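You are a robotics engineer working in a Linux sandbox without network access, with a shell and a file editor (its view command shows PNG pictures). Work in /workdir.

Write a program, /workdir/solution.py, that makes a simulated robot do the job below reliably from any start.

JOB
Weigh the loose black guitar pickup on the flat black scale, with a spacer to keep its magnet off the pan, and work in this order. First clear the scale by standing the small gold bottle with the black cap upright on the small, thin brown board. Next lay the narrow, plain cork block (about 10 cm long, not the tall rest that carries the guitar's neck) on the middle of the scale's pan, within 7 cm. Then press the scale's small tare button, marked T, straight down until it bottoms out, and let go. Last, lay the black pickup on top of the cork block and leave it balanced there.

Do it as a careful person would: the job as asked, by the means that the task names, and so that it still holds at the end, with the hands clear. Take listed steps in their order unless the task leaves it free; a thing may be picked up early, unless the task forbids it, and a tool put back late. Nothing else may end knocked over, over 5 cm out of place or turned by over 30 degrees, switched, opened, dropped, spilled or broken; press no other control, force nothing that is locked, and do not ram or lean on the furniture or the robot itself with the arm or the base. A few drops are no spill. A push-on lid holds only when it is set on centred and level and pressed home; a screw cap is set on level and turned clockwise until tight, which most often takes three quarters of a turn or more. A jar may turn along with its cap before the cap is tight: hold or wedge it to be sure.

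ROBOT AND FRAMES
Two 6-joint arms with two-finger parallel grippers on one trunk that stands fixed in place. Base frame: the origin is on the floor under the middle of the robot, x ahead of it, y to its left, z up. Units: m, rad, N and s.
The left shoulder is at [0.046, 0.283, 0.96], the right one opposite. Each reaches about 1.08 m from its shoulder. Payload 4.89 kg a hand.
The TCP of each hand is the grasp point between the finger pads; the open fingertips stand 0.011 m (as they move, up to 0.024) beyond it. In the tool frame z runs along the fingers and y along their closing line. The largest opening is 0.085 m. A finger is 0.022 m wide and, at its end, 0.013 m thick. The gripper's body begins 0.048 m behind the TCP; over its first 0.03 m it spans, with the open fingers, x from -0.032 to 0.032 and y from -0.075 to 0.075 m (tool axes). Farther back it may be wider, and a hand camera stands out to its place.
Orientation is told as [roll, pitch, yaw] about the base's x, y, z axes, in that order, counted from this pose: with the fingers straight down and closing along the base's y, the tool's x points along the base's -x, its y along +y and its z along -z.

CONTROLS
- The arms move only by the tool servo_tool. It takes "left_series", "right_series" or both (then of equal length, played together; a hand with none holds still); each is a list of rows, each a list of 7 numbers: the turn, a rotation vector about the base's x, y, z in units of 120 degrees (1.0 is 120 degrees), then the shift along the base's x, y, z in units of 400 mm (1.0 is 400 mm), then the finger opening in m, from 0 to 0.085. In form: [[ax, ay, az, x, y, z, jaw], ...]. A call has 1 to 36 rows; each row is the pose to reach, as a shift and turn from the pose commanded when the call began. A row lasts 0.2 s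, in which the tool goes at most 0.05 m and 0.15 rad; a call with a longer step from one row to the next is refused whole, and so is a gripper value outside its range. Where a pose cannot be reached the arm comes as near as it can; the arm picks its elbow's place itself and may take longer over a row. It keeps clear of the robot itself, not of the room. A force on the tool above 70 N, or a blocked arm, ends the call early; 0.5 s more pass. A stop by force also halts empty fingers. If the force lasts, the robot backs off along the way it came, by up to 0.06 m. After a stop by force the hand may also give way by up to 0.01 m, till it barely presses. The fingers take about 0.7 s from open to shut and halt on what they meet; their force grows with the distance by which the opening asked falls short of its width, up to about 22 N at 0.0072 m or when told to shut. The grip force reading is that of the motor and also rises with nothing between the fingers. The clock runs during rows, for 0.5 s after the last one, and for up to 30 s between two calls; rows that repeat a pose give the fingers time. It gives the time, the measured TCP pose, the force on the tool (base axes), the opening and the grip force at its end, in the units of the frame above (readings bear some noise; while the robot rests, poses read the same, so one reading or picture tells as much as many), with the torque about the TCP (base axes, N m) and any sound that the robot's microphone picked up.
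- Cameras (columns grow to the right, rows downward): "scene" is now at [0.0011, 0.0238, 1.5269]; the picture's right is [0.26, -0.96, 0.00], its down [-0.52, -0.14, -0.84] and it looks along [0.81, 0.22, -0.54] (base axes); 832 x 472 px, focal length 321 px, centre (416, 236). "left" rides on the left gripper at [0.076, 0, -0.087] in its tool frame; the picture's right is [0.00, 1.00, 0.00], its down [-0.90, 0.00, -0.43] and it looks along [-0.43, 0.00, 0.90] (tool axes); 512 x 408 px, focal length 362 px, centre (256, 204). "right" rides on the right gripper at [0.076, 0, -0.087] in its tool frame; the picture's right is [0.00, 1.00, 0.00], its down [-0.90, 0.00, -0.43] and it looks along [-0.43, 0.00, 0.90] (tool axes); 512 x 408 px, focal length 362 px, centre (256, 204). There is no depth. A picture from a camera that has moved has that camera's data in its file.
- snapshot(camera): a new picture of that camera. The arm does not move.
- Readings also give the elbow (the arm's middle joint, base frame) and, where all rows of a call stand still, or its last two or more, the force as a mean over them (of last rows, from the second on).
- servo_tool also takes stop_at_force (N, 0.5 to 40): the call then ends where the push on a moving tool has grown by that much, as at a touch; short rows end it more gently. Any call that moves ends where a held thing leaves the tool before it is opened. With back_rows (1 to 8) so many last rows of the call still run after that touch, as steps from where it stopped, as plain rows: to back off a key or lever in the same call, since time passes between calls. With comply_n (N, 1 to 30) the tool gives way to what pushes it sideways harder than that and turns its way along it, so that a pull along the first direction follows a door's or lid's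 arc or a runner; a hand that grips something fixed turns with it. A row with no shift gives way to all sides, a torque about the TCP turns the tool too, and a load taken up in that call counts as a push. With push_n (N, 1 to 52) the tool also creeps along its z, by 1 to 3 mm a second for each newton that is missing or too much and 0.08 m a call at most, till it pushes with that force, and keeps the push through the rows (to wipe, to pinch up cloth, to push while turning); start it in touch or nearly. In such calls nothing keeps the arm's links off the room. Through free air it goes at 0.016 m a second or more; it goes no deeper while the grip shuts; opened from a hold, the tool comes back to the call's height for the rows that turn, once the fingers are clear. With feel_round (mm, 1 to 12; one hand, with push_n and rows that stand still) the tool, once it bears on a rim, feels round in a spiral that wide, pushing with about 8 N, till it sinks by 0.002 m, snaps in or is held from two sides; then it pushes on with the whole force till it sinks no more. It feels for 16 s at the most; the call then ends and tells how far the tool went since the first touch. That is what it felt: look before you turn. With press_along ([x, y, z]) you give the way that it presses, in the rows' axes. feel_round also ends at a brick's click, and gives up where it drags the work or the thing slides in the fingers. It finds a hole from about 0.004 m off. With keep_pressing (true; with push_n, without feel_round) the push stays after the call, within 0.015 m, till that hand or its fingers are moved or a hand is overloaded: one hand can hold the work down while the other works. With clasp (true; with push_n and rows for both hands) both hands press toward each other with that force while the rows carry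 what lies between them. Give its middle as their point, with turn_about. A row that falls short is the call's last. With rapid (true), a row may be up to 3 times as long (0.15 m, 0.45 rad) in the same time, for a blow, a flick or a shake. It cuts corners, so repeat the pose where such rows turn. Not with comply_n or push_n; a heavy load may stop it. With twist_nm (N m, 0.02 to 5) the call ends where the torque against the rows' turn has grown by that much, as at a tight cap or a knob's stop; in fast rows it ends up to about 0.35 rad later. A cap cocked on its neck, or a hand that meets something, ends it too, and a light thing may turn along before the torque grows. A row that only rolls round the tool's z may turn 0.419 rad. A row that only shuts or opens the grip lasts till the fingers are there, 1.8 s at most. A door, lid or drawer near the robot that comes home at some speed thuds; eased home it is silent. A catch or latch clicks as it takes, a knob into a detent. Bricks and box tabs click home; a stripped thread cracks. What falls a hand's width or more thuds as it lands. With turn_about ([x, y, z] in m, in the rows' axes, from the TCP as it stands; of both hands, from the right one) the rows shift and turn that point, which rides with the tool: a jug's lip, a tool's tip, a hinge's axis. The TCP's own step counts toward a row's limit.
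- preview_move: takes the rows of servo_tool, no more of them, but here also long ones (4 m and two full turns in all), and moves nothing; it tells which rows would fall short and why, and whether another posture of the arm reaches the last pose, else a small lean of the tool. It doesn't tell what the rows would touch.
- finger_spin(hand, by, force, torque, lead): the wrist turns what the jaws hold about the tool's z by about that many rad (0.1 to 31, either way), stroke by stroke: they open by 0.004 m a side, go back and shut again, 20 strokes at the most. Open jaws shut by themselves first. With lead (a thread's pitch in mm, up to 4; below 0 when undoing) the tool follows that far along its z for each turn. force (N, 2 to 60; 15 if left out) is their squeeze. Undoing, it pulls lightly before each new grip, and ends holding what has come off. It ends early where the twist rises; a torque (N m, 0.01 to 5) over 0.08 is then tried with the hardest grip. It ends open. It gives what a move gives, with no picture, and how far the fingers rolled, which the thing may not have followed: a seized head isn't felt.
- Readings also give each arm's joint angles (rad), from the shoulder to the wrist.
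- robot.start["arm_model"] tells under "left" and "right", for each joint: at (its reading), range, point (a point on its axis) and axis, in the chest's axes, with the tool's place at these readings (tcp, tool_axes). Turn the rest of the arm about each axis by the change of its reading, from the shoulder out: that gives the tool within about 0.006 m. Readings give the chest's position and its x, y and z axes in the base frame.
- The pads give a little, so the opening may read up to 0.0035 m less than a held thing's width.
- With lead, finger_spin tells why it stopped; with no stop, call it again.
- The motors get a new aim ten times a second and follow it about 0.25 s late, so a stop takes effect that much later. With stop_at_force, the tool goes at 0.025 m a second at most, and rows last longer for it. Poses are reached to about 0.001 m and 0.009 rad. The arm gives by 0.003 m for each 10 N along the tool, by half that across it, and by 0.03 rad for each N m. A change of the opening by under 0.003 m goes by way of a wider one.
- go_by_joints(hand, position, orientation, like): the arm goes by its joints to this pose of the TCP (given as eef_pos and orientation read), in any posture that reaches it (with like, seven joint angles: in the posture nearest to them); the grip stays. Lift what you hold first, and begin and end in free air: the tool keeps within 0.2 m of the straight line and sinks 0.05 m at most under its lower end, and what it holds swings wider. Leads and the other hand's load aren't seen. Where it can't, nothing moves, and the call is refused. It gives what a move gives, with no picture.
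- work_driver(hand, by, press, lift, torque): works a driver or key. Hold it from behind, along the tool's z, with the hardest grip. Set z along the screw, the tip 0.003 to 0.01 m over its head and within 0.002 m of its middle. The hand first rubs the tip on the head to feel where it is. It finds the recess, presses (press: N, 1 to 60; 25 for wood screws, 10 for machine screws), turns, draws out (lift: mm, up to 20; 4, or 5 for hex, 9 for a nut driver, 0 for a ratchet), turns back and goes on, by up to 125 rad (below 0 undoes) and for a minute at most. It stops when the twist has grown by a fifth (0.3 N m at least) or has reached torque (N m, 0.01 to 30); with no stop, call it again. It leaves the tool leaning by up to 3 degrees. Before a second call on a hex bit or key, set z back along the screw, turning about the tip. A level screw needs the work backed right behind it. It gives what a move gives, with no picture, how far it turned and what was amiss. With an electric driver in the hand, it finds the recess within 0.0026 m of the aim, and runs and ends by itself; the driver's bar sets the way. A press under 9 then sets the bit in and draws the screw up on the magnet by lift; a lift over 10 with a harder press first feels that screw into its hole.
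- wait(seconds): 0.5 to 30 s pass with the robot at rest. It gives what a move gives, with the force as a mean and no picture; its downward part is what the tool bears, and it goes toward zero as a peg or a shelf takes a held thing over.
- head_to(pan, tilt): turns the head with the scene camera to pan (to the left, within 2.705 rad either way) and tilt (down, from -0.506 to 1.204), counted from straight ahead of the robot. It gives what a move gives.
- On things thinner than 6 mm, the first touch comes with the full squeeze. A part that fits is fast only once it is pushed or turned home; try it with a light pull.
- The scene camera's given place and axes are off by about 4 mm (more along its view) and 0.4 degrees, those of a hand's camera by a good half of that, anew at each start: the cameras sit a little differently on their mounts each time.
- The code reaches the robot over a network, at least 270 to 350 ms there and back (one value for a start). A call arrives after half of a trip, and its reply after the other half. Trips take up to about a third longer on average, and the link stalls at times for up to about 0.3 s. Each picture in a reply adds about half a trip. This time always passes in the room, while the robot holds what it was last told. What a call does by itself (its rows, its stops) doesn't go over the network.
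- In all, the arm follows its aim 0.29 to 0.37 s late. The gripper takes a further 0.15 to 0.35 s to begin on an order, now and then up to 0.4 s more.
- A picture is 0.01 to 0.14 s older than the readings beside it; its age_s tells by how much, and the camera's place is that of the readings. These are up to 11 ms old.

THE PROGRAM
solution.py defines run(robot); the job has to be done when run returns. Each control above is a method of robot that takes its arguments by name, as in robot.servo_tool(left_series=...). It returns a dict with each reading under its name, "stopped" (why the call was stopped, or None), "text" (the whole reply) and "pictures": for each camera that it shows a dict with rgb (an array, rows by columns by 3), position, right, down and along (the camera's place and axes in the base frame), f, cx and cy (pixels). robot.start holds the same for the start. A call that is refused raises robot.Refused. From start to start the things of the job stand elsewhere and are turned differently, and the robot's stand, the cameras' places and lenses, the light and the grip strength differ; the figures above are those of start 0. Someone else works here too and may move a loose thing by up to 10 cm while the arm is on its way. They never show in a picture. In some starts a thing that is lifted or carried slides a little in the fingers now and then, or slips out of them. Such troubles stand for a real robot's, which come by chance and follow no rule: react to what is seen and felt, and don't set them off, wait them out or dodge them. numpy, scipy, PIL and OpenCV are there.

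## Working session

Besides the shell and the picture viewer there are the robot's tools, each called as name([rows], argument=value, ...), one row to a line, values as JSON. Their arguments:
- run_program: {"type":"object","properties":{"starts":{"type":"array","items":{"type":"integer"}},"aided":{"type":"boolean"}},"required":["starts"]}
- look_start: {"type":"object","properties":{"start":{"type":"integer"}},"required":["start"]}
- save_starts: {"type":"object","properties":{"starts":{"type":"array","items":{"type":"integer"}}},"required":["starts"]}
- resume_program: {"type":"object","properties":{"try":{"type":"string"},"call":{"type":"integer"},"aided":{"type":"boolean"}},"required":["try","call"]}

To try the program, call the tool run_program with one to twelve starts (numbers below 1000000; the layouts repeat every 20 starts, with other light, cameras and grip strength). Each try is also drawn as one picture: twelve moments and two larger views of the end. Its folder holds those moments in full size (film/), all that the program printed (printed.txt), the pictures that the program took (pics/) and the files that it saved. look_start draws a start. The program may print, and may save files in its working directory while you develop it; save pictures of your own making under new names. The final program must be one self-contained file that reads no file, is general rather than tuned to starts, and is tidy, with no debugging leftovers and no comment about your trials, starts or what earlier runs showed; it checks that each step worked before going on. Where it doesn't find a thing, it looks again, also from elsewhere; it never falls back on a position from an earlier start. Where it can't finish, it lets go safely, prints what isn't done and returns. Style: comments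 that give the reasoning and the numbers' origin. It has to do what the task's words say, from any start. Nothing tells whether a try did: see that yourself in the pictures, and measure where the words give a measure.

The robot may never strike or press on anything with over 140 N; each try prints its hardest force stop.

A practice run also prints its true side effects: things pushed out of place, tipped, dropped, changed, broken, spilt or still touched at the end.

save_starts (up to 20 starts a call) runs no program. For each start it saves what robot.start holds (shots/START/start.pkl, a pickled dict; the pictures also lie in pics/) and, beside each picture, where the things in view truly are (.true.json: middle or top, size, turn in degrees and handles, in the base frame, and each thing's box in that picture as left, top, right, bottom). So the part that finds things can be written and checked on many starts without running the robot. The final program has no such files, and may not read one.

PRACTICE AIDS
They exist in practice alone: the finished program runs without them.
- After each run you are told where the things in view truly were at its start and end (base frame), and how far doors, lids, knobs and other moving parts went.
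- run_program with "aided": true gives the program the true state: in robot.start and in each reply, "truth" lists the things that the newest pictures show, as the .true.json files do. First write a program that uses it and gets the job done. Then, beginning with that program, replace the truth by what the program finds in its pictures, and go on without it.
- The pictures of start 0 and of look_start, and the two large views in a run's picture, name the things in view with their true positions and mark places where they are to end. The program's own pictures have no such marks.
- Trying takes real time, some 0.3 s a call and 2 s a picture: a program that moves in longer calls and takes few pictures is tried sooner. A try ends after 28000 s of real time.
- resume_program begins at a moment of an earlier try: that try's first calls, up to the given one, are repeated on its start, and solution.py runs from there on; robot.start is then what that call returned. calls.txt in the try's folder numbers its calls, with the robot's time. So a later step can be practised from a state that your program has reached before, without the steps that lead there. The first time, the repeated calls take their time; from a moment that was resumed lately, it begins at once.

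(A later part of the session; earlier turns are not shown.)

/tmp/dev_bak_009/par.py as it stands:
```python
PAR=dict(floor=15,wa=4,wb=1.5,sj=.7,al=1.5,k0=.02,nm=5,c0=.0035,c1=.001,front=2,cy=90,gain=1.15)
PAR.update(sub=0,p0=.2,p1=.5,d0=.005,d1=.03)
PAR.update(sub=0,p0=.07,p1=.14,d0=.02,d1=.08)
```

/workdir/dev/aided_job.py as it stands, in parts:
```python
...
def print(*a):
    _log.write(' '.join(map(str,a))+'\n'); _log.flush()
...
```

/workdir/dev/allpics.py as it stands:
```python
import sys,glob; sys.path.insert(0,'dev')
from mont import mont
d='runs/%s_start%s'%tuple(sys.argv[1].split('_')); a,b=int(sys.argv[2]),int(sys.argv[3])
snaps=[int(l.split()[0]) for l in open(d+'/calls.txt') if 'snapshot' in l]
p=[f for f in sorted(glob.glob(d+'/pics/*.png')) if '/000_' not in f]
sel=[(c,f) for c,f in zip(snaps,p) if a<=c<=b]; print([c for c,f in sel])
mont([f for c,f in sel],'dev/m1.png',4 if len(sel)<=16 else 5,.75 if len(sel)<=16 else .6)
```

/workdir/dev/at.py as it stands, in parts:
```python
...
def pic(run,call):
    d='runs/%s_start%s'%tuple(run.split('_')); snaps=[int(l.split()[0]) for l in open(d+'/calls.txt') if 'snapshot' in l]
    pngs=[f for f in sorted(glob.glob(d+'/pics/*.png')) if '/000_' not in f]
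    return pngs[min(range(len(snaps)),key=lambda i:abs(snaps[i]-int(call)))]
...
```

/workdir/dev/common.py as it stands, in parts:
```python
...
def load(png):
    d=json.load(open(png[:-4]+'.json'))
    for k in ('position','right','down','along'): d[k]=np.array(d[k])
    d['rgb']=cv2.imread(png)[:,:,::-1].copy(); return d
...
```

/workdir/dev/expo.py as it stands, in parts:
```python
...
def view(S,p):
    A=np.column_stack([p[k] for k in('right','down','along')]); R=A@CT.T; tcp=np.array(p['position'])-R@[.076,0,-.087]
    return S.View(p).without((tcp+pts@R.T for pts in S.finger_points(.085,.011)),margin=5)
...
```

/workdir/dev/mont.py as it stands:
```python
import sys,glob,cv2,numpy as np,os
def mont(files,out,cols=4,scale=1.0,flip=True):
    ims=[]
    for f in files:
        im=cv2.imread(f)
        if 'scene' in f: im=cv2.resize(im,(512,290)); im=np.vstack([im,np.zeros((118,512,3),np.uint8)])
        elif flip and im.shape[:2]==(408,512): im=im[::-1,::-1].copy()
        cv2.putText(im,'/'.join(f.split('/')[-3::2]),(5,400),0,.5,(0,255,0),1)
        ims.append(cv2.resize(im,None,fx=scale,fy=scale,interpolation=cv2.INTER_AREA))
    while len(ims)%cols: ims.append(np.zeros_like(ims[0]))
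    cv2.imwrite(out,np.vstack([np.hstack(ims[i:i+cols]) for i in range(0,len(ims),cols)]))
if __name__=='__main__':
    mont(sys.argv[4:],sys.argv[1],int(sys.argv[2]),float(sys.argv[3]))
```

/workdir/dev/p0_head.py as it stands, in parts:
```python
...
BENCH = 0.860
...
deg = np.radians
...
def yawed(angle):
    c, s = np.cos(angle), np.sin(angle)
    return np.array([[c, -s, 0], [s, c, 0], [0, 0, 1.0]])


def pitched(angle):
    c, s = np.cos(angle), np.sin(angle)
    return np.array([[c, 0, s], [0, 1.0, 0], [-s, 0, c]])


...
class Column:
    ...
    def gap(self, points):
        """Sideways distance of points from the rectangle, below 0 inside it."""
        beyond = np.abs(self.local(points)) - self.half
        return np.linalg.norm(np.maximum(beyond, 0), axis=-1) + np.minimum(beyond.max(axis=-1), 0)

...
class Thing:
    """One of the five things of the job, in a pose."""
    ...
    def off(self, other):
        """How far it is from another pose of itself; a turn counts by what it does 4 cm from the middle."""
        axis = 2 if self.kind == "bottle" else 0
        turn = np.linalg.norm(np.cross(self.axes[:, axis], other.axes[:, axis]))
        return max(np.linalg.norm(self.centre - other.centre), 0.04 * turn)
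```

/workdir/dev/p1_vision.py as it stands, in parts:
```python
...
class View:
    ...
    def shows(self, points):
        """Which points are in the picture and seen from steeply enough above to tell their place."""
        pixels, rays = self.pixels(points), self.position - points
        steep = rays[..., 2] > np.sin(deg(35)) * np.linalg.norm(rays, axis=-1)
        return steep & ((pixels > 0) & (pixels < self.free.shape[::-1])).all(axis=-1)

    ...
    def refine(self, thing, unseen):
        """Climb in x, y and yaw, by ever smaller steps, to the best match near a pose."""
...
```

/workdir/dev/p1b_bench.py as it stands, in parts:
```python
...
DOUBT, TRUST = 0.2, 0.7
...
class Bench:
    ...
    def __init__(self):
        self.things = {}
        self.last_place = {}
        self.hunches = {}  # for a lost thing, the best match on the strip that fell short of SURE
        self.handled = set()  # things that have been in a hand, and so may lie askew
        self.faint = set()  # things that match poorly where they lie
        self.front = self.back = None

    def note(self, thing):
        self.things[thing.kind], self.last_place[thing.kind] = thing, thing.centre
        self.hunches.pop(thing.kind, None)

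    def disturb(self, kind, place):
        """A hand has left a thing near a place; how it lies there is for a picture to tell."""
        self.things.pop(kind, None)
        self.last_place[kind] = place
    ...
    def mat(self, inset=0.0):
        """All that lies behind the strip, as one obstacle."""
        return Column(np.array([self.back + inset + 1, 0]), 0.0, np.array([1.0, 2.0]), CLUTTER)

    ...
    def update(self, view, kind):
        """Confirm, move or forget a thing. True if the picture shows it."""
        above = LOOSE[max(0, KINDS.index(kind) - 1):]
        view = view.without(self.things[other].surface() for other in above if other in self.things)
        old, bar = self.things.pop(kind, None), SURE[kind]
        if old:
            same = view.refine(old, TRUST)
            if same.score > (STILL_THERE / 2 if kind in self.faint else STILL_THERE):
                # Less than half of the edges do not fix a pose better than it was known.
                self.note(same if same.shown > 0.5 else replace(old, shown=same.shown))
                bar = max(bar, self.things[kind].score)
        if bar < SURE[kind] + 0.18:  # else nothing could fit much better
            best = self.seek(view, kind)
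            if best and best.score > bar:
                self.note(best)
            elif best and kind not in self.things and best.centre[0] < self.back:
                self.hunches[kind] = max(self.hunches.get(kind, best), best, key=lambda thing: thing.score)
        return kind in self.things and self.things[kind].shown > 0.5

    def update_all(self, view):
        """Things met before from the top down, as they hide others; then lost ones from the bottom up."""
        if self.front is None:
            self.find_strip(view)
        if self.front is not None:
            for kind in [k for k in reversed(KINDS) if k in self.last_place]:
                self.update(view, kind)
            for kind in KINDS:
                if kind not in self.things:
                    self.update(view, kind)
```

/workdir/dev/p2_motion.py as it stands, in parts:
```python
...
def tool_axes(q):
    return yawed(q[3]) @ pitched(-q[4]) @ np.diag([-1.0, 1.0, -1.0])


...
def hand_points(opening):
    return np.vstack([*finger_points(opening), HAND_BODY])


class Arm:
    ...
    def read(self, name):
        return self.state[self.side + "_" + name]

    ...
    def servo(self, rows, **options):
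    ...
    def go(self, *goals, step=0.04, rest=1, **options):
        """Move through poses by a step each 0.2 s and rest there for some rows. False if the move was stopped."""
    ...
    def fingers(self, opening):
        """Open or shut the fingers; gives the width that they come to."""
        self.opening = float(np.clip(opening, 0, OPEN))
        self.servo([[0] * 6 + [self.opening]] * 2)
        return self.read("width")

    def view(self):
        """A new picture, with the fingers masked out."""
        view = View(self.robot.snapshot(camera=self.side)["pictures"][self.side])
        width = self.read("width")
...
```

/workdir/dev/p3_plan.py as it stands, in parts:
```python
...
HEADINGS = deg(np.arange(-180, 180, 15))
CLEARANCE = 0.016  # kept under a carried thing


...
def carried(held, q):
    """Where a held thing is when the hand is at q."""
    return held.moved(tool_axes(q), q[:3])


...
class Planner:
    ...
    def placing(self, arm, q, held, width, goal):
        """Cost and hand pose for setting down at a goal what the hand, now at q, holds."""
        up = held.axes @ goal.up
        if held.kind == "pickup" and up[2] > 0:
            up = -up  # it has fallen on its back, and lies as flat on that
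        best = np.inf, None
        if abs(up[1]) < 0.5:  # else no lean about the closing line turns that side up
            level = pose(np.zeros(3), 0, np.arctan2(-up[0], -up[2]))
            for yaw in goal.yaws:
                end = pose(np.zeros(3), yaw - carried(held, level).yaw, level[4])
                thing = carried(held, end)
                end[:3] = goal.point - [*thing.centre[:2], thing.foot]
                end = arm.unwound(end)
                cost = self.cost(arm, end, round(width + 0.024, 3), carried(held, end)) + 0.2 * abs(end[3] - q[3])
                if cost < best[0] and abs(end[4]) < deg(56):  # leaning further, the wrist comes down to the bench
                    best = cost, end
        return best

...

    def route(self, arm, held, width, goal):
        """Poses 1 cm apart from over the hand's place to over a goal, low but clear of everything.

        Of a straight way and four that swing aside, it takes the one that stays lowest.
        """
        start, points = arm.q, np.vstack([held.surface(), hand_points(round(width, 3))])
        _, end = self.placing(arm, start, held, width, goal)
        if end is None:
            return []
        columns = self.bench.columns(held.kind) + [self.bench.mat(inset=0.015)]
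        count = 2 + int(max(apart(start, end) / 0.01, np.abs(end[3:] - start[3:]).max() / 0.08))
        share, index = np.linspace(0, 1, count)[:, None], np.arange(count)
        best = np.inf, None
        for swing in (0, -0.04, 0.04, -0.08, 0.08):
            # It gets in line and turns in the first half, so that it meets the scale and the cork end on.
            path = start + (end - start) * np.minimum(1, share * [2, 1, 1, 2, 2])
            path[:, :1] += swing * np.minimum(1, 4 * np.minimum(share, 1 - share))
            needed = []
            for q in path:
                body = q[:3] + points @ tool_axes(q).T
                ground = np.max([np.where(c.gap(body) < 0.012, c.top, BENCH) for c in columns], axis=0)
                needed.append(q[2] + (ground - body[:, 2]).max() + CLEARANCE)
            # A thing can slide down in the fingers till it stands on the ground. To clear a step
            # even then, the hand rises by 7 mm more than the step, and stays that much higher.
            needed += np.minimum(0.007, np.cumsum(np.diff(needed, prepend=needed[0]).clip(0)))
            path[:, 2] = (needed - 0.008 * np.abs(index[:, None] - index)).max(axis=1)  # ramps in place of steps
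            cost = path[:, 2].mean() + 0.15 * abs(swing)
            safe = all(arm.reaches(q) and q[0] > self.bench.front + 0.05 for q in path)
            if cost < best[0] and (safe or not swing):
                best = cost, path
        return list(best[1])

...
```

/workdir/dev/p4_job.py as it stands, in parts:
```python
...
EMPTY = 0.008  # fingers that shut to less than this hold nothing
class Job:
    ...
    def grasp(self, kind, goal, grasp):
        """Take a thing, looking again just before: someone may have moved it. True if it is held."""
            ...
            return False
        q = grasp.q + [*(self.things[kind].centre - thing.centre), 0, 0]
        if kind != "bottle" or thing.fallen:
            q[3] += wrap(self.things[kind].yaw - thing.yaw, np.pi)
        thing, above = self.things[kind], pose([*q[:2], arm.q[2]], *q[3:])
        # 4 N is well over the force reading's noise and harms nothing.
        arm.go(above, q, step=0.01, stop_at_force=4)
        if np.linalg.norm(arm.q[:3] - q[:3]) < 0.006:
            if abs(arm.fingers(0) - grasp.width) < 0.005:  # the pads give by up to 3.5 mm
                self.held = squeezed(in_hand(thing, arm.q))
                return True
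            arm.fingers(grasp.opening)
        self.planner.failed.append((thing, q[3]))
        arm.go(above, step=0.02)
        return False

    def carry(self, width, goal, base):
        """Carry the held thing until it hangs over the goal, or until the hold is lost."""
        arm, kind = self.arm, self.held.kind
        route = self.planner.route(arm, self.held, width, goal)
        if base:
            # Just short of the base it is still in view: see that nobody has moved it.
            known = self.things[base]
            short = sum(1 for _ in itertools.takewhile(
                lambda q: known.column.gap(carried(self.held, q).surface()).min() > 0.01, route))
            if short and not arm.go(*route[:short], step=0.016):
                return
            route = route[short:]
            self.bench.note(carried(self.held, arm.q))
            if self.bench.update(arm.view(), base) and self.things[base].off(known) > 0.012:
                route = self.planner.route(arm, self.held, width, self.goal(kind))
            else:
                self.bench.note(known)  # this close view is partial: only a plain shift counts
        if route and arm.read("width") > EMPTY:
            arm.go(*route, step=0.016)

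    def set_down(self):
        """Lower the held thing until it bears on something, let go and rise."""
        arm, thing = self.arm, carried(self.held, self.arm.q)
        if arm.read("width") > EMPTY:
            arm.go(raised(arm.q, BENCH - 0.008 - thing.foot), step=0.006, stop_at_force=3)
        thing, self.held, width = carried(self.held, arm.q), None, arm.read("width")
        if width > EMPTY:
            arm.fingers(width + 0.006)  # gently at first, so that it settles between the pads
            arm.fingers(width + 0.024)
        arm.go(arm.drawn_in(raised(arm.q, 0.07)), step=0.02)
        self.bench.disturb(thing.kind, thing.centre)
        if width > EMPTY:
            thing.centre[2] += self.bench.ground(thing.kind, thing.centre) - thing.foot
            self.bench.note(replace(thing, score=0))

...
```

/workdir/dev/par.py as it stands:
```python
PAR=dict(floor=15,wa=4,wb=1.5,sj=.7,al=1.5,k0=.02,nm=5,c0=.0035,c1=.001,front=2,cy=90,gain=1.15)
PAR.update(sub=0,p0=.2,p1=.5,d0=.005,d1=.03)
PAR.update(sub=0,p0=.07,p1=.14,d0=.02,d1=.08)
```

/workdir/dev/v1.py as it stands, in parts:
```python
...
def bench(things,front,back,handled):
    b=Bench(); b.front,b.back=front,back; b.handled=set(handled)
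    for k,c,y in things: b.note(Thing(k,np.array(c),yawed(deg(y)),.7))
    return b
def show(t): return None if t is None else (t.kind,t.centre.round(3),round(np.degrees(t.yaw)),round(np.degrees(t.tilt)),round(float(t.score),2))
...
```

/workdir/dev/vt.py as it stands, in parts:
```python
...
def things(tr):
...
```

View /workdir/dev/m1.png

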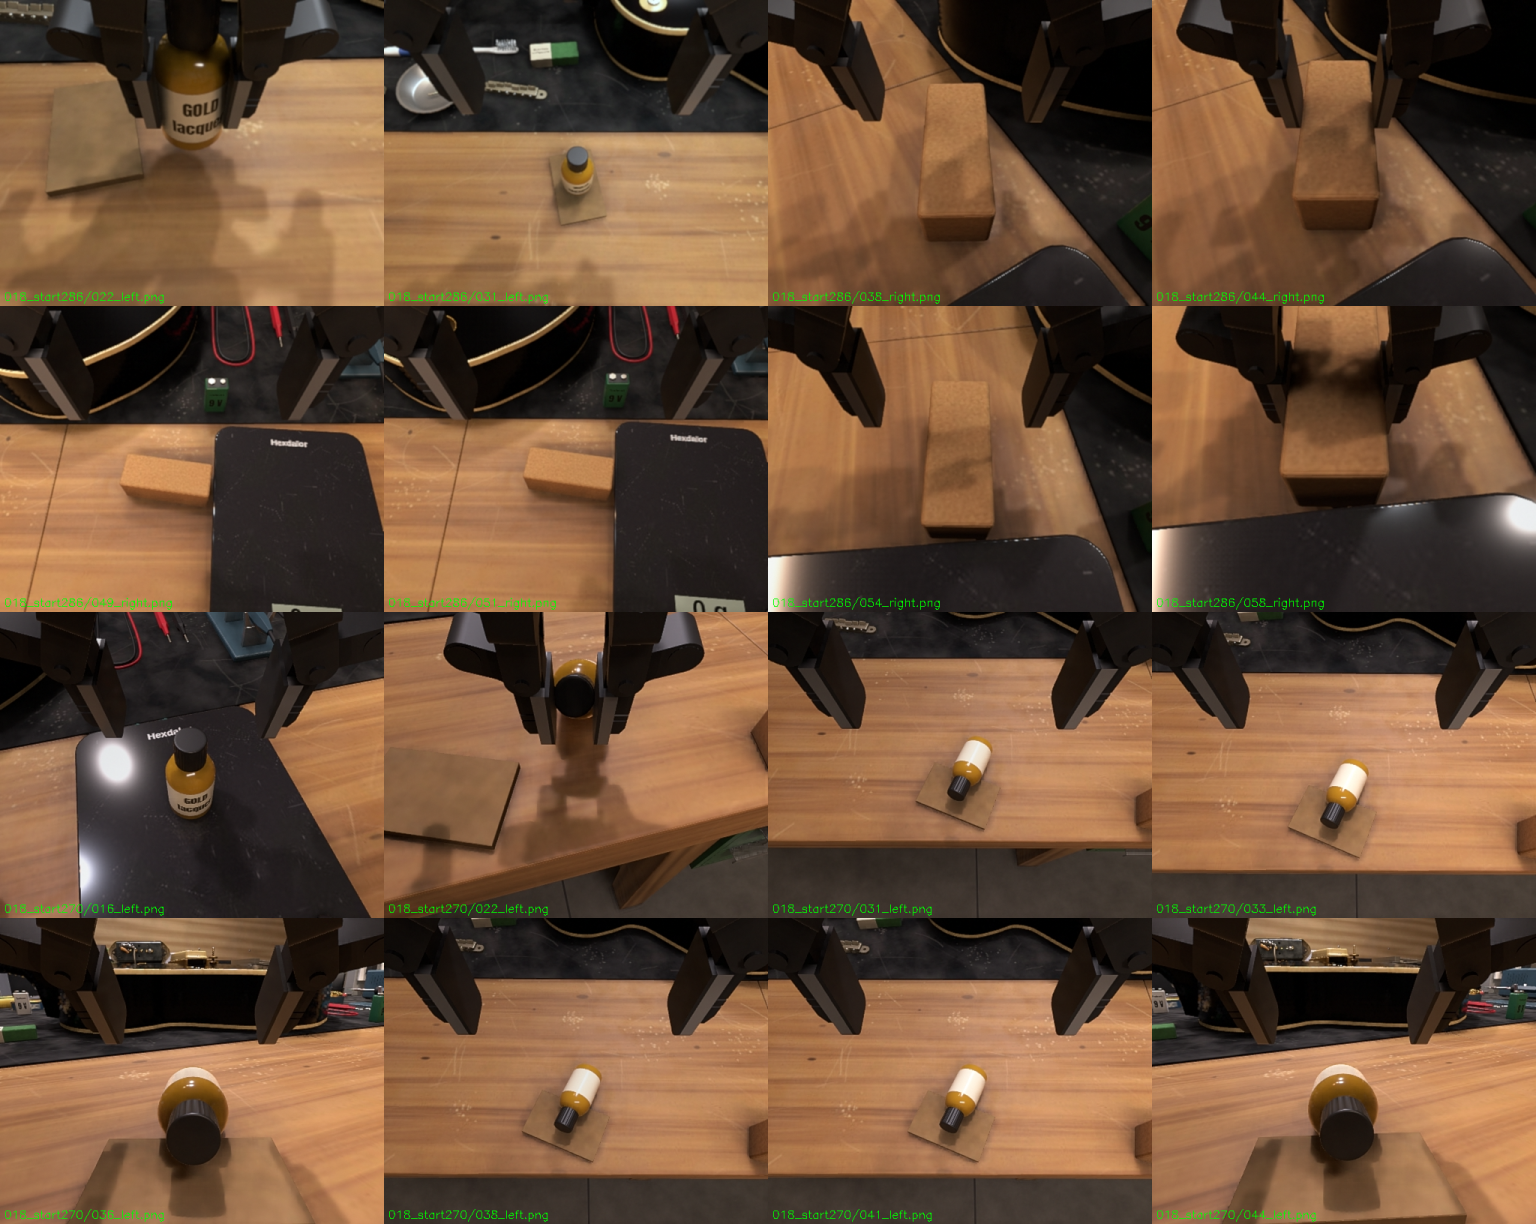

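```bash
cd /workdir; cat > solution.py <<'E'
def run(robot):
    s = robot.start
    for side in ("left", "right"):
        print(side, s[side + "_eef_pos"], s[side + "_orientation"], s[side + "_width"], s[side + "_force"], s[side + "_grip_force"])
    for t in s.get("truth", []):
        if any(k in t["name"] for k in ("cork b", "bottle")):
            print({k: v for k, v in t.items() if k != "box"})
E
cat dev/build.py | head -80
```

```text
import sys
parts=['p0_head.py','p1_vision.py','p1b_bench.py','p2_motion.py','p3_plan.py','p4_job.py']
src=''.join(open('dev/'+f).read() for f in parts)
if 'PAR[' in src: src=open('dev/par.py').read()+src
if len(sys.argv)>1: src+='\nDROPS=%s\nDROP_ROWS=%s\n'%(sys.argv[1],sys.argv[2] if len(sys.argv)>2 else 25)+open('dev/spy.py').read()
open('solution.py','w').write(src); compile(src,'s','exec')
```

resume_program(try="018_start238", call=37, aided=true)

```text
start 238: the program ran to its end; ended at 83 s after 0 calls; force stops 0; side effects: cork block is still touched; picture: runs/019_start238/film.png
truly, at the start (base frame, m): gold touch-up bottle middle [0.728, -0.05, 0.909], turned -90.0 degrees; fibreboard offcut middle [0.668, 0.292, 0.863], turned 14.0 degrees; cork block middle [0.729, 0.4, 0.879], turned -155.0 degrees; parts scale pan top [0.728, -0.05, 0.878], turned -90.0 degrees; parts scale tare button middle [0.624, -0.105, 0.879], slid to -0.0 (shut 0.0, open 0.002); black spare pickup middle [0.612, -0.478, 0.87], turned -107.0 degrees; gold touch-up bottle cap middle [0.728, -0.05, 0.94], turned -90.0 degrees; parts scale middle [0.71, -0.05, 0.869], turned -90.0 degrees; green battery middle [0.86, 0.015, 0.887], turned -90.0 degrees
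truly, at the end (base frame, m): gold touch-up bottle middle [0.667, 0.293, 0.897], turned -87.0 degrees; fibreboard offcut middle [0.668, 0.292, 0.863], turned 14.0 degrees; cork block middle [0.729, 0.115, 0.885], turned -90.0 degrees; parts scale pan top [0.728, -0.05, 0.878], turned -90.0 degrees; parts scale tare button middle [0.624, -0.105, 0.879], slid to -0.0 (shut 0.0, open 0.002); black spare pickup middle [0.612, -0.478, 0.87], turned -107.0 degrees; parts scale middle [0.71, -0.05, 0.869], turned -90.0 degrees; green battery middle [0.86, 0.015, 0.887], turned -90.0 degrees; gold touch-up bottle cap middle [0.667, 0.293, 0.928], turned -87.0 degrees; tailpiece middle [1.05, 0.14, 0.966], turned to -0.0 degrees (shut 0.0, open 110.0); red test probe middle [1.021, -0.086, 0.868], turned 180.0 degrees; black test probe middle [1.015, -0.108, 0.868], turned 180.0 degrees; soldering iron middle [0.991, -0.185, 0.904], turned 0.0 degrees; soldering iron stand middle [0.98, -0.185, 0.889], turned -90.0 degrees; gold guitar middle [1.05, 0.549, 0.926], turned -90.0 degrees; red test lead middle [1.161, 0.027, 0.867]
truly, parts that move: parts scale tare button slides from 0 (shut) to 2 (open) mm: -0 at the start, -0 to -0 on the way, -0 at the end; tailpiece turns from 0 (shut) to 110 (open) degrees: -0 at the start, -0 to -0 on the way, -0 at the end; top tool chest drawer slides from 0 (shut) to 375 (open) mm: 0 at the start, 0 to 0 on the way, 0 at the end; neck volume knob turns from 0 (shut) to 300 (open) degrees: 0 at the start, 0 to 0 on the way, 0 at the end
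left [0.7288, 0.0996, 0.9189] [-0.002, -0.002, 1.567] 0.0359 [-0.8, 0.2, -0.4] 39.5
right [0.4994, -0.4997, 1.1502] [0.0, 0.0, 0.0] 0.0855 [0.4, 0.2, 0.1] 0.1
{'name': 'gold touch-up bottle', 'centre': [0.667, 0.293, 0.897], 'size': [0.032, 0.032, 0.062], 'yaw': -87.0, 'tilt': 0, 'foot_top_z': [0.866, 0.928]}
{'name': 'cork block', 'centre': [0.729, 0.115, 0.885], 'size': [0.09, 0.036, 0.038], 'yaw': -90.0, 'tilt': 0, 'foot_top_z': [0.866, 0.904]}
{'name': 'gold touch-up bottle cap', 'centre': [0.667, 0.293, 0.928], 'size': [0.019, 0.019, 0.019], 'yaw': -87.0, 'tilt': 0, 'foot_top_z': [0.919, 0.938]}
```

resume_program(try="018_start286", call=33, aided=true)

```text
start 286: the program ran to its end; ended at 82 s after 0 calls; force stops 0; side effects: cork block is still touched; picture: runs/020_start286/film.png
truly, at the start (base frame, m): gold touch-up bottle middle [0.778, -0.1, 0.909], turned -90.0 degrees; fibreboard offcut middle [0.816, 0.501, 0.863], turned 175.0 degrees; cork block middle [0.839, 0.051, 0.879], turned -118.0 degrees; parts scale pan top [0.778, -0.1, 0.878], turned -90.0 degrees; parts scale tare button middle [0.674, -0.155, 0.879], slid to -0.0 (shut 0.0, open 0.002); black spare pickup middle [0.71, -0.42, 0.87], turned -37.0 degrees; gold touch-up bottle cap middle [0.778, -0.1, 0.94], turned -90.0 degrees; parts scale middle [0.76, -0.1, 0.869], turned -90.0 degrees
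truly, at the end (base frame, m): gold touch-up bottle middle [0.818, 0.5, 0.897], turned -74.0 degrees; fibreboard offcut middle [0.816, 0.501, 0.863], turned 175.0 degrees; cork block middle [0.835, 0.053, 0.879], turned -118.0 degrees; parts scale pan top [0.778, -0.1, 0.878], turned -90.0 degrees; green battery middle [0.91, -0.035, 0.887], turned -90.0 degrees; parts scale middle [0.76, -0.1, 0.869], turned -90.0 degrees; tailpiece middle [1.1, 0.09, 0.966], turned to -0.0 degrees (shut 0.0, open 110.0); red test probe middle [1.071, -0.136, 0.868], turned 180.0 degrees; black test probe middle [1.065, -0.158, 0.868], turned 180.0 degrees; soldering iron middle [1.041, -0.235, 0.904], turned 0.0 degrees; soldering iron stand middle [1.03, -0.235, 0.889], turned -90.0 degrees; red test lead middle [1.211, -0.023, 0.867]; gold touch-up bottle cap middle [0.818, 0.5, 0.928], turned -74.0 degrees; black test lead middle [1.218, -0.024, 0.867]; gold guitar middle [1.1, 0.499, 0.926], turned -90.0 degrees; brass wool pot middle [1.155, -0.205, 0.879], turned -90.0 degrees
truly, parts that move: parts scale tare button slides from 0 (shut) to 2 (open) mm: -0 at the start, -0 to -0 on the way, -0 at the end; tailpiece turns from 0 (shut) to 110 (open) degrees: -0 at the start, -0 to -0 on the way, -0 at the end; top tool chest drawer slides from 0 (shut) to 375 (open) mm: 0 at the start, 0 to 0 on the way, 0 at the end
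left [0.5023, 0.5002, 1.1549] [0.002, 0.003, -0.003] 0.0851 [-0.2, 0.4, -0.5] 0.0
right [0.8349, 0.0529, 0.9205] [-0.002, -0.178, 1.084] 0.036 [0.6, -0.4, 2.5] 37.5
{'name': 'gold touch-up bottle', 'centre': [0.818, 0.5, 0.897], 'size': [0.032, 0.032, 0.062], 'yaw': -74.0, 'tilt': 0, 'foot_top_z': [0.866, 0.928]}
{'name': 'cork block', 'centre': [0.835, 0.053, 0.879], 'size': [0.09, 0.036, 0.038], 'yaw': -118.0, 'tilt': 0, 'foot_top_z': [0.86, 0.898]}
{'name': 'gold touch-up bottle cap', 'centre': [0.818, 0.5, 0.928], 'size': [0.019, 0.019, 0.019], 'yaw': -74.0, 'tilt': 0, 'foot_top_z': [0.919, 0.938]}
```

resume_program(try="018_start270", call=16, aided=true)

```text
start 270: the program ran to its end; ended at 43 s after 0 calls; force stops 1, the hardest at 70 N; side effects: touch up tipped; touch up/cap is still touched; cork block is still touched; picture: runs/021_start270/film.png
truly, at the start (base frame, m): gold touch-up bottle middle [0.828, -0.05, 0.909], turned -90.0 degrees; fibreboard offcut middle [0.73, 0.465, 0.863], turned -129.0 degrees; cork block middle [0.761, 0.114, 0.879], turned 179.0 degrees; parts scale pan top [0.828, -0.05, 0.878], turned -90.0 degrees; parts scale tare button middle [0.724, -0.105, 0.879], slid to -0.0 (shut 0.0, open 0.002); black spare pickup middle [0.782, -0.467, 0.87], turned -11.0 degrees; gold touch-up bottle cap middle [0.828, -0.05, 0.94], turned -90.0 degrees; parts scale middle [0.81, -0.05, 0.869], turned -90.0 degrees
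truly, at the end (base frame, m): gold touch-up bottle middle [0.762, 0.264, 0.891], turned -103.0 degrees; fibreboard offcut middle [0.73, 0.465, 0.863], turned -129.0 degrees; cork block middle [0.703, 0.222, 0.879], turned -106.0 degrees; parts scale pan top [0.828, -0.05, 0.878], turned -90.0 degrees; parts scale tare button middle [0.724, -0.105, 0.879], slid to -0.0 (shut 0.0, open 0.002); black spare pickup middle [0.782, -0.467, 0.87], turned -11.0 degrees; gold touch-up bottle cap middle [0.738, 0.27, 0.91], turned -103.0 degrees; parts scale middle [0.81, -0.05, 0.869], turned -90.0 degrees; green battery middle [0.96, 0.015, 0.887], turned -90.0 degrees; gold guitar middle [1.15, 0.548, 0.926], turned -90.0 degrees; tailpiece middle [1.15, 0.14, 0.966], turned to -0.0 degrees (shut 0.0, open 110.0)
truly, parts that move: parts scale tare button slides from 0 (shut) to 2 (open) mm: -0 at the start, -0 to -0 on the way, -0 at the end; tailpiece turns from 0 (shut) to 110 (open) degrees: -0 at the start, -0 to -0 on the way, -0 at the end; top tool chest drawer slides from 0 (shut) to 375 (open) mm: 0 at the start, 0 to 0 on the way, 0 at the end
left [0.7244, 0.2743, 0.9235] [-0.014, -0.183, -0.246] 0.0187 [0.5, 0.8, 1.0] 31.3
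right [0.4994, -0.4997, 1.1498] [0.0, 0.0, 0.0] 0.0854 [-0.3, 0.0, 0.1] 0.1
{'name': 'gold touch-up bottle', 'centre': [0.762, 0.264, 0.891], 'size': [0.032, 0.032, 0.062], 'yaw': -103.0, 'tilt': 52, 'foot_top_z': [0.858, 0.924]}
{'name': 'cork block', 'centre': [0.703, 0.222, 0.879], 'size': [0.09, 0.036, 0.038], 'yaw': -106.0, 'tilt': 0, 'foot_top_z': [0.86, 0.898]}
{'name': 'gold touch-up bottle cap', 'centre': [0.738, 0.271, 0.91], 'size': [0.019, 0.019, 0.019], 'yaw': -103.0, 'tilt': 52, 'foot_top_z': [0.896, 0.924]}
```

```bash
cd /workdir; python3 dev/build.py; cat > dev/v6.py <<'E'
exec(open('dev/v1.py').read().split('for c in')[0])
sys.argv=['','solution']; from expo import view
import solution as S
b=bench([('scale',(.81,-.05,.869),0),('board',(.73,.465,.863),-129),('cork',(.701,.231,.879),-106)],.69,.938,['bottle']); b.last_place['bottle']=np.array([.73,.465,.9])
for c in (23,25,27,29,31,33,35):
    v=view(S,load(pic('018_270',c))); old=b.things.get('bottle')
    if old: print('   refine',show(v.refine(old,TRUST)),v.refine(old,TRUST).shown, v.shows(old.centre))
    b.update(v,'bottle'); print(c,show(b.things.get('bottle')),show(b.hunches.get('bottle')))
    if c==27:
        for tilt in (70,75,80,85,90):
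          for z in (.876,.879,.882):
            t=Thing('bottle',np.array([.755,.453,z]),yawed(deg(157))@pitched(deg(tilt))); print(tilt,z,show(v.refine(t,TRUST)))
E
python3 dev/v6.py; python3 dev/allpics.py 018_247 10 28
```

```text
23 ('bottle', array([0.752, 0.455, 0.876]), 157, 90, 0.48) None
   refine ('bottle', array([0.751, 0.455, 0.876]), 157, 90, 0.53) 1.0 True
25 ('bottle', array([0.751, 0.455, 0.876]), 157, 90, 0.53) None
   refine ('bottle', array([0.76 , 0.453, 0.876]), 158, 90, 0.3) 1.0 False
27 None ('bottle', array([0.689, 0.489, 0.876]), 90, 90, 0.06)
70 0.876 ('bottle', array([0.747, 0.457, 0.876]), 157, 70, 0.31)
70 0.879 ('bottle', array([0.744, 0.459, 0.879]), 157, 70, 0.29)
70 0.882 ('bottle', array([0.756, 0.452, 0.882]), 154, 70, 0.11)
75 0.876 ('bottle', array([0.755, 0.454, 0.876]), 156, 75, 0.28)
75 0.879 ('bottle', array([0.75 , 0.456, 0.879]), 157, 75, 0.26)
75 0.882 ('bottle', array([0.747, 0.457, 0.882]), 157, 75, 0.21)
80 0.876 ('bottle', array([0.752, 0.456, 0.876]), 157, 80, 0.33)
80 0.879 ('bottle', array([0.746, 0.457, 0.879]), 155, 80, 0.28)
80 0.882 ('bottle', array([0.749, 0.456, 0.882]), 157, 80, 0.19)
85 0.876 ('bottle', array([0.754, 0.453, 0.876]), 154, 85, 0.34)
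85 0.879 ('bottle', array([0.752, 0.456, 0.879]), 159, 85, 0.29)
85 0.882 ('bottle', array([0.744, 0.46 , 0.882]), 159, 85, 0.21)
90 0.876 ('bottle', array([0.76 , 0.452, 0.876]), 157, 90, 0.3)
90 0.879 ('bottle', array([0.755, 0.456, 0.879]), 161, 90, 0.25)
90 0.882 ('bottle', array([0.75 , 0.456, 0.882]), 159, 90, 0.21)
29 ('bottle', array([0.749, 0.455, 0.882]), 158, 81, 0.49) None
   refine ('bottle', array([0.749, 0.455, 0.882]), 157, 81, 0.56) 1.0 True
31 ('bottle', array([0.749, 0.455, 0.882]), 157, 81, 0.56) None
   refine ('bottle', array([0.74 , 0.46 , 0.882]), 155, 81, 0.23) 1.0 False
33 None ('bottle', array([0.688, 0.491, 0.876]), 86, 90, 0.06)
35 ('bottle', array([0.748, 0.456, 0.881]), 157, 82, 0.5) None
[10, 12, 14, 16, 18, 20, 23, 25, 28]
```

View /workdir/dev/m1.png

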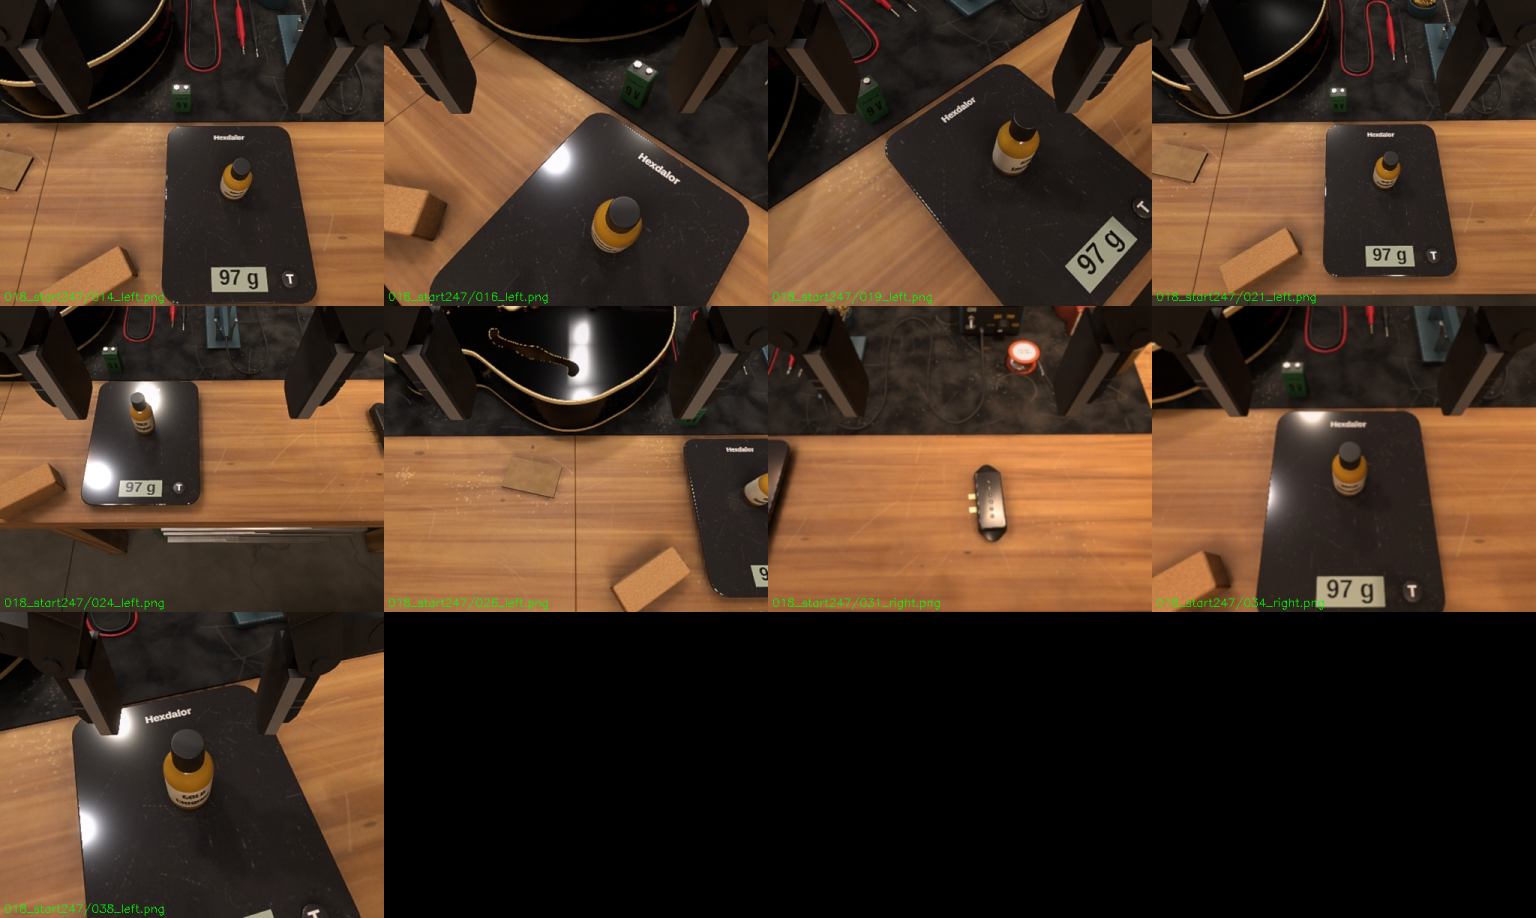

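```bash
cd /workdir; python3 - <<'E'
def sub(p,*pairs):
    s=open(p).read()
    for a,b in pairs:
        assert s.count(a)==1,(p,a,s.count(a)); s=s.replace(a,b)
    open(p,'w').write(s)
sub('dev/p1b_bench.py',
('''        self.hunches = {}  # for''','''        self.lost = {}  # the known pose of a thing that a picture has spoken against
        self.hunches = {}  # for'''),
('''        self.hunches.pop(thing.kind, None)

    def disturb''','''        self.hunches.pop(thing.kind, None)
        if thing.kind in self.lost and self.lost.pop(thing.kind).off(thing) < 0.015:
            self.faint.add(thing.kind)  # it had not gone, but hardly shows from some sides

    def disturb'''),
('''                bar = max(bar, self.things[kind].score)
''','''                bar = max(bar, self.things[kind].score)
            else:
                self.lost[kind] = old
'''))
sub('dev/p3_plan.py',
('''CLEARANCE = 0.016  # kept under a carried thing
''','''CLEARANCE = 0.016  # kept under a carried thing: so low, it stays upright if it slips
# The height of the part that the pads grip, which is the most that can hang below the fingertips after a slide.
HANG = {"bottle": 0.041, "cork": 0.038, "pickup": 0.020}
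'''),
('''    def route(self, arm, held, width, goal):
        """Poses 1 cm apart from over the hand's place to over a goal, low but clear of everything.

        Of a straight way and four that swing aside, it takes the one that stays lowest.
        """
        start, points = arm.q, np.vstack([held.surface(), hand_points(round(width, 3))])
        _, end''','''    def heights(self, path, held, width):
        """For each pose of a carry, the lowest height of the TCP that keeps hand and thing clear."""
        columns = self.bench.columns(held.kind) + [self.bench.mat(inset=0.015)]
        surface, level = held.surface(), self.bench.ground(held.kind, carried(held, path[0]).centre)
        for q in path:
            thing, hand = (q[:3] + points @ tool_axes(q).T for points in (surface, hand_points(round(width, 3))))
            under_thing, under_hand = (np.max([np.where(c.gap(body) < 0.012, c.top, BENCH) for c in columns], axis=0)
                                       for body in (thing, hand))
            lift = CLEARANCE + max((under_thing - thing[:, 2]).max(), (under_hand - hand[:, 2]).max())
            level = min(level, under_thing.max())
            if under_thing.max() > level:
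                # It clears a step up by 7 mm even if it has slid to the end of its hold, or it would shove that along.
                lift = max(lift, under_thing.max() + HANG[held.kind] + 0.007 - hand[:, 2].min())
            yield q[2] + lift

    def route(self, arm, held, width, goal):
        """Poses 1 cm apart from over the hand's place to over a goal, low but clear of everything.

        Of a straight way and four that swing aside, it takes the one that stays lowest.
        """
        start = arm.q
        _, end'''),
('''        columns = self.bench.columns(held.kind) + [self.bench.mat(inset=0.015)]
        count = 2''','''        count = 2'''),
('''            needed = []
            for q in path:
                body = q[:3] + points @ tool_axes(q).T
                ground = np.max([np.where(c.gap(body) < 0.012, c.top, BENCH) for c in columns], axis=0)
                needed.append(q[2] + (ground - body[:, 2]).max() + CLEARANCE)
            # A thing can slide down in the fingers till it stands on the ground. To clear a step
            # even then, the hand rises by 7 mm more than the step, and stays that much higher.
            needed += np.minimum(0.007, np.cumsum(np.diff(needed, prepend=needed[0]).clip(0)))
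            path[:, 2] = (needed - 0.008 * np.abs(index[:, None] - index)).max(axis=1)  # ramps in place of steps
            cost = path[:, 2].mean() + 0.15 * abs(swing)
''','''            path[:, 2] = (list(self.heights(path, held, width)) - ramps).max(axis=1)
            cost = path[:, 2].mean() + 0.1 * abs(swing)
'''),
('''        best = np.inf, None
        for swing''','''        ramps = 0.016 * (np.abs(index[:, None] - index) - 1).clip(0)  # in place of steps, and over one pose early
        best = np.inf, None
        for swing'''))
sub('dev/p4_job.py',
('''            if kind not in self.things:
                return False
            if self.things[kind].off''','''            if kind not in self.things:
                self.planner.failed.append((thing, grasp.q[3]))
                return False
            if self.things[kind].off'''),
('''            if abs(arm.fingers(0) - grasp.width) < 0.005:  # the pads give by up to 3.5 mm
''','''            arm.fingers(0)
            if arm.holds(grasp.width):
'''),
('''    def carry(self, width, goal, base):
        """Carry the held thing until it hangs over the goal, or until the hold is lost."""''',
'''    def follow(self, route, width):
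        """Take the held thing along a route. False as soon as the hold changes or the thing meets something."""
        downhill = np.diff([q[2] for q in (self.arm.q, *route)]) < -0.002
        for down, stretch in itertools.groupby(zip(downhill, route), key=lambda pair: pair[0]):
            # The hand feels its way down, or it might jam a thing that has slid against the bench.
            pace = {"step": 0.006, "stop_at_force": 4} if down else {"step": 0.016}
            if not (self.arm.go(*(q for _, q in stretch), **pace) and self.arm.holds(width)):
                return False
        return True

    def carry(self, width, goal, base):
        """Carry the held thing until it hangs over the goal, or until something is amiss."""'''),
('''            if short and not arm.go(*route[:short], step=0.016):''','''            if not self.follow(route[:short], width):'''),
('''        if route and arm.read("width") > EMPTY:
            arm.go(*route, step=0.016)
''','''        if arm.read("width") > EMPTY:
            self.follow(route, width)
'''))
sub('dev/p2_motion.py',
('''        """Open or shut the fingers; gives the width that they come to."""''','''        """Open or shut the fingers."""'''),
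('''        self.servo([[0] * 6 + [self.opening]] * 2)
        return self.read("width")
''','''        self.servo([[0] * 6 + [self.opening]] * 2)

    def holds(self, width):
        """Whether the fingers are shut on something of this width; the pads give by up to 3.5 mm."""
        return abs(self.read("width") - width) < 0.005
'''))
E
python3 dev/build.py; cat dev/spy.py; ls dev
```

```text
# ---- dev wrapper
import json,zlib,sys as _sys,time as _time,traceback as _tb
_log=open('log.txt','w')
def _p(*a):
    _log.write(' '.join(map(str,a))+'\n'); _log.flush()
_NAMES={'gold touch-up bottle':'bottle','fibreboard offcut':'board','cork block':'cork','black spare pickup':'pickup','parts scale pan':'scale'}
def _stack():
    f=_sys._getframe(2); out=[]
    while f:
        if f.f_code.co_name not in('run','_run','<module>','servo','go','w') and 'solution' in f.f_code.co_filename+'solution' and type(f.f_locals.get('self')).__name__ in('Job','Arm'): out.append(f.f_code.co_name)
        f=f.f_back
    return '/'.join(out[::-1][-3:])
class Spy:
    def __init__(s,robot):
        s.r=robot; s.start=robot.start; s.Refused=robot.Refused; s.T={}; s.raw={}; s.log=open('truth.jsonl','w'); s.note(robot.start); s.cmd={h:np.array(robot.start[h+'_eef_pos']) for h in('left','right')}; s.n=0; s.w={'left':.085,'right':.085}
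        s.rng=np.random.default_rng(zlib.crc32(robot.start['pictures']['left']['rgb'].tobytes())); s.drops=dict(DROPS)
    def note(s,r):
        tr=r.get('truth') or []
        if isinstance(tr,dict): tr=tr['things']
        for t in tr:
            k=_NAMES.get(t['name'])
            if not k: continue
            c=np.array(t.get('centre',t.get('top'))); R=yawed(deg(t['yaw']))
            if k=='scale': R=yawed(deg(t['yaw']+90)); c=c-R@PAN_MIDDLE
            if k=='board': R=yawed(deg(t['yaw']+16))
            if k=='pickup': c=c+R@[0,0.005*np.cos(deg(t['tilt'])),0]
            if k=='bottle':
                a=yawed(deg(t['yaw']-90))[:,0] if t['tilt']>45 else UP
                R=yawed(np.arctan2(a[1],a[0]))@pitched(np.arccos(a[2])); c=c+.005*a
            o=s.T.get(k)
            if o is not None and (np.linalg.norm(o.centre-c)>.003): _p('      truth',k,np.round(c,3),t.get('yaw'),t.get('tilt'))
            s.T[k]=Thing(k,c,R); s.raw[k]=t
        return tr
    def servo_tool(s,**kw):
        key=[k for k in kw if k.endswith('_series')][0]; rows=kw[key]; h=key[:-7]; st=_stack(); held=s.job.held
        if DROP_ROWS<0 and st.endswith('carry') and held and s.drops.get(held.kind,0)>0 and not getattr(s,'busy',0):
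            s.drops[held.kind]-=1; s.busy=1; r=s.nasty(held); s.busy=0; return r
        if DROP_ROWS>0 and st.endswith('carry') and held and s.drops.get(held.kind,0)>0 and len(rows)>4 and s.rng.random()<len(rows)/DROP_ROWS:
            s.drops[held.kind]-=1; k=int(s.rng.integers(1,len(rows)-1)); w=min(.085,s.w[h]+.03)
            rows=[list(x) for x in rows[:k+3]]
            for x in rows[k:]: x[6]=w
            _p('FORCED DROP',held.kind,k); s.r.servo_tool(**{key:rows}); s.r.servo_tool(**{key:[[0,0,0,0,0,z,w] for z in (.08,.16)]})
            r=s.r.servo_tool(**{key:[[0]*7]}); r['stopped']='the held thing left the tool'; s.cmd[h]=np.array(r[h+'_eef_pos']); s.n+=3; s.w[h]=r[h+'_width']; return r
        r=s.r.servo_tool(**kw); s.n+=1; s.w[h]=r[h+'_width']
        s.cmd[h]=s.cmd[h]+.4*np.array(rows[-1][3:6]); e=np.round(1000*(r[h+'_eef_pos']-s.cmd[h]),1)
        if r['stopped'] or 'push_n' in kw: s.cmd[h]=np.array(r[h+'_eef_pos'])-[0,0,.0005*kw.get('push_n',0)]
        heard=[l[:90] for l in r['text'].split('\n') if 'heard' in l or 'short' in l]
        _p('  #%d'%s.n,st,h[0],r['t'],len(rows),np.round(r[h+'_eef_pos'],3),np.round(np.degrees(r[h+'_orientation'])),'w',r[h+'_width'],e,'F%.0f/%.0f'%(np.linalg.norm(r[h+'_force']),r[h+'_force'][2]),(r['stopped'] or '')[:75],heard or '')
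        if 'left the tool' in (r['stopped'] or ''): _p('NATURAL DROP',held and held.kind)
        return r
    def nasty(s,held):
        j=s.job; arm=j.arm; U=s.rng.uniform; sc=j.things['scale']; k=held.kind; q=arm.q
        for _ in range(200):
            if k=='pickup' and U()<.4: c=j.things['cork']; p=c.at([U(-.07,.07),U(-.035,.035),.019+.023]); yaw=c.yaw+U(-.5,.5)
            elif k=='bottle':
                b=j.things[s.rng.choice(['cork','board','scale'])]; p=b.at([*(b.size[:2]/2+.02)*U(-1,1,2),b.size[2]/2+.023]); yaw=U(-3,3)
                if p[1]<sc.centre[1] or not sc.centre[0]-.06<p[0]<sc.centre[0]+.09: continue
            else: p=sc.at([U(-.05,.07),(.085+U(-.02,.05))*(1 if k=='cork' else -1),.009+U(.02,.05)]); yaw=U(-3,3)
            if DROP_ROWS==-2 and k!='bottle':
                p=sc.at([U(-.03,.05),(.085+U(-.002,.027))*(1 if k=='cork' else -1),.009+U(.015,.03)]); yaw=sc.yaw+U(-.15,.15)
                if k=='pickup' and U()<.8: c=j.things['cork']; p=c.at([U(-.02,.02),U(.017,.035)*s.rng.choice([-1,1]),.019+.015]); yaw=c.yaw+U(-.15,.15)
            cost,end=j.planner.placing(arm,q,held,s.w[arm.side],Goal(p,[yaw,yaw+np.pi],UP))
            if end is not None: break
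        _p('FORCED DROP',k,np.round(p,3),round(np.degrees(yaw)))
        top=lambda x:pose([x[0],x[1],1.0],x[3],x[4])
        arm.go(top(q),top(end),end,step=.03); w=min(.085,s.w[arm.side]+.03); key=arm.side+'_series'
        s.r.servo_tool(**{key:[[0]*6+[w]]*2}); s.r.servo_tool(**{key:[[0,0,0,0,0,z,w] for z in (.08,.16)]})
        r=s.r.servo_tool(**{key:[[0]*7]}); r['stopped']='the held thing left the tool'; s.cmd[arm.side]=np.array(r[arm.side+'_eef_pos']); s.n+=3; s.w[arm.side]=r[arm.side+'_width']; return r
    def snapshot(s,camera):
        r=s.r.snapshot(camera=camera); s.n+=1; tr=s.note(r)
        s.log.write(json.dumps(dict(phase=_stack(),held=s.job.held and s.job.held.kind,width=s.w[camera],camera=camera,truth=tr))+'\n'); s.log.flush()
        return r
def _fmt(t,spy):
    T=spy.T.get(t.kind); e=''
    if T is not None: e=' e%.0f'%(1000*t.off(T))+('!!' if t.off(T)>.009 else '')
    return '%s(%.3f %.3f %.3f y%.0f t%.0f s%.2f v%.1f%s)'%(t.kind,*t.centre,np.degrees(t.yaw),np.degrees(t.tilt),t.score,t.shown,e)
_run=run
def run(robot):
    spy=Spy(robot)
    def hook(cls,name,after,before=None):
        f=getattr(cls,name)
        def w(self,*a,**k):
            if before: before(self,*a)
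            r=f(self,*a,**k); after(self,r,*a); return r
        setattr(cls,name,w)
    hook(Job,'__init__',lambda j,r,*a:setattr(spy,'job',j))
    hook(Bench,'update_all',lambda b,r,v:_p('    see #%d'%spy.n,' '.join(_fmt(t,spy) for t in b.things.values() if t.shown>.1),'MISSING',[k for k in KINDS if k not in b.things]))
    hook(Bench,'update',lambda b,r,v,k:_sys._getframe(2).f_code.co_name!='update_all' and _p('    see #%d'%spy.n,_fmt(b.things[k],spy) if k in b.things else k+' LOST'))
    hook(Job,'grasp',lambda j,r,*a:_p('  grasped',r),lambda j,k,g,gr:_p('GRASP',k,gr.arm.side,np.round(gr.q[:3],3),np.round(np.degrees(gr.q[3:])),round(gr.opening,3),round(gr.cost,2),'to',np.round(g.point,3)))
    hook(Job,'nudge',lambda *a:0,lambda j,t:_p('NUDGE',_fmt(t,spy)))
    hook(Job,'lay_aside',lambda j,r,*a:_p('ASIDE',r))
    hook(Job,'tare',lambda j,r:_p('TARE',j.tared))
    try: _run(spy)
    except Exception: _p(_tb.format_exc()); print('CRASH')
    _p('END',spy.job.open_steps(),'strip',spy.job.bench.front,spy.job.bench.back,'cpu %.0f'%_time.process_time())
aided_job.py
allpics.py
at.py
build.py
common.py
expo.py
fake.py
left0.png
left12.png
m1.png
m2.png
mont.py
old_aided_solution.py
p0_head.py
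p1_vision.py
p1_vision_old.py
p1b_bench.py
p2_motion.py
p3_plan.py
p4_job.py
par.py
res.pkl
right0.png
right12.png
sc0.png
sc12.png
sc16.png
sc4.png
sc8.png
show.py
solution_012.py
spy.py
sum.py
t1.py
t2.py
t3.py
t4.py
t5.py
t6.py
t7.py
t8.py
t9.py
u1.py
u2.py
u3.py
u4.py
u5.py
u6.py
v1.py
v2.py
v3.py
v4.py
v5.py
v6.py
vt.py
```

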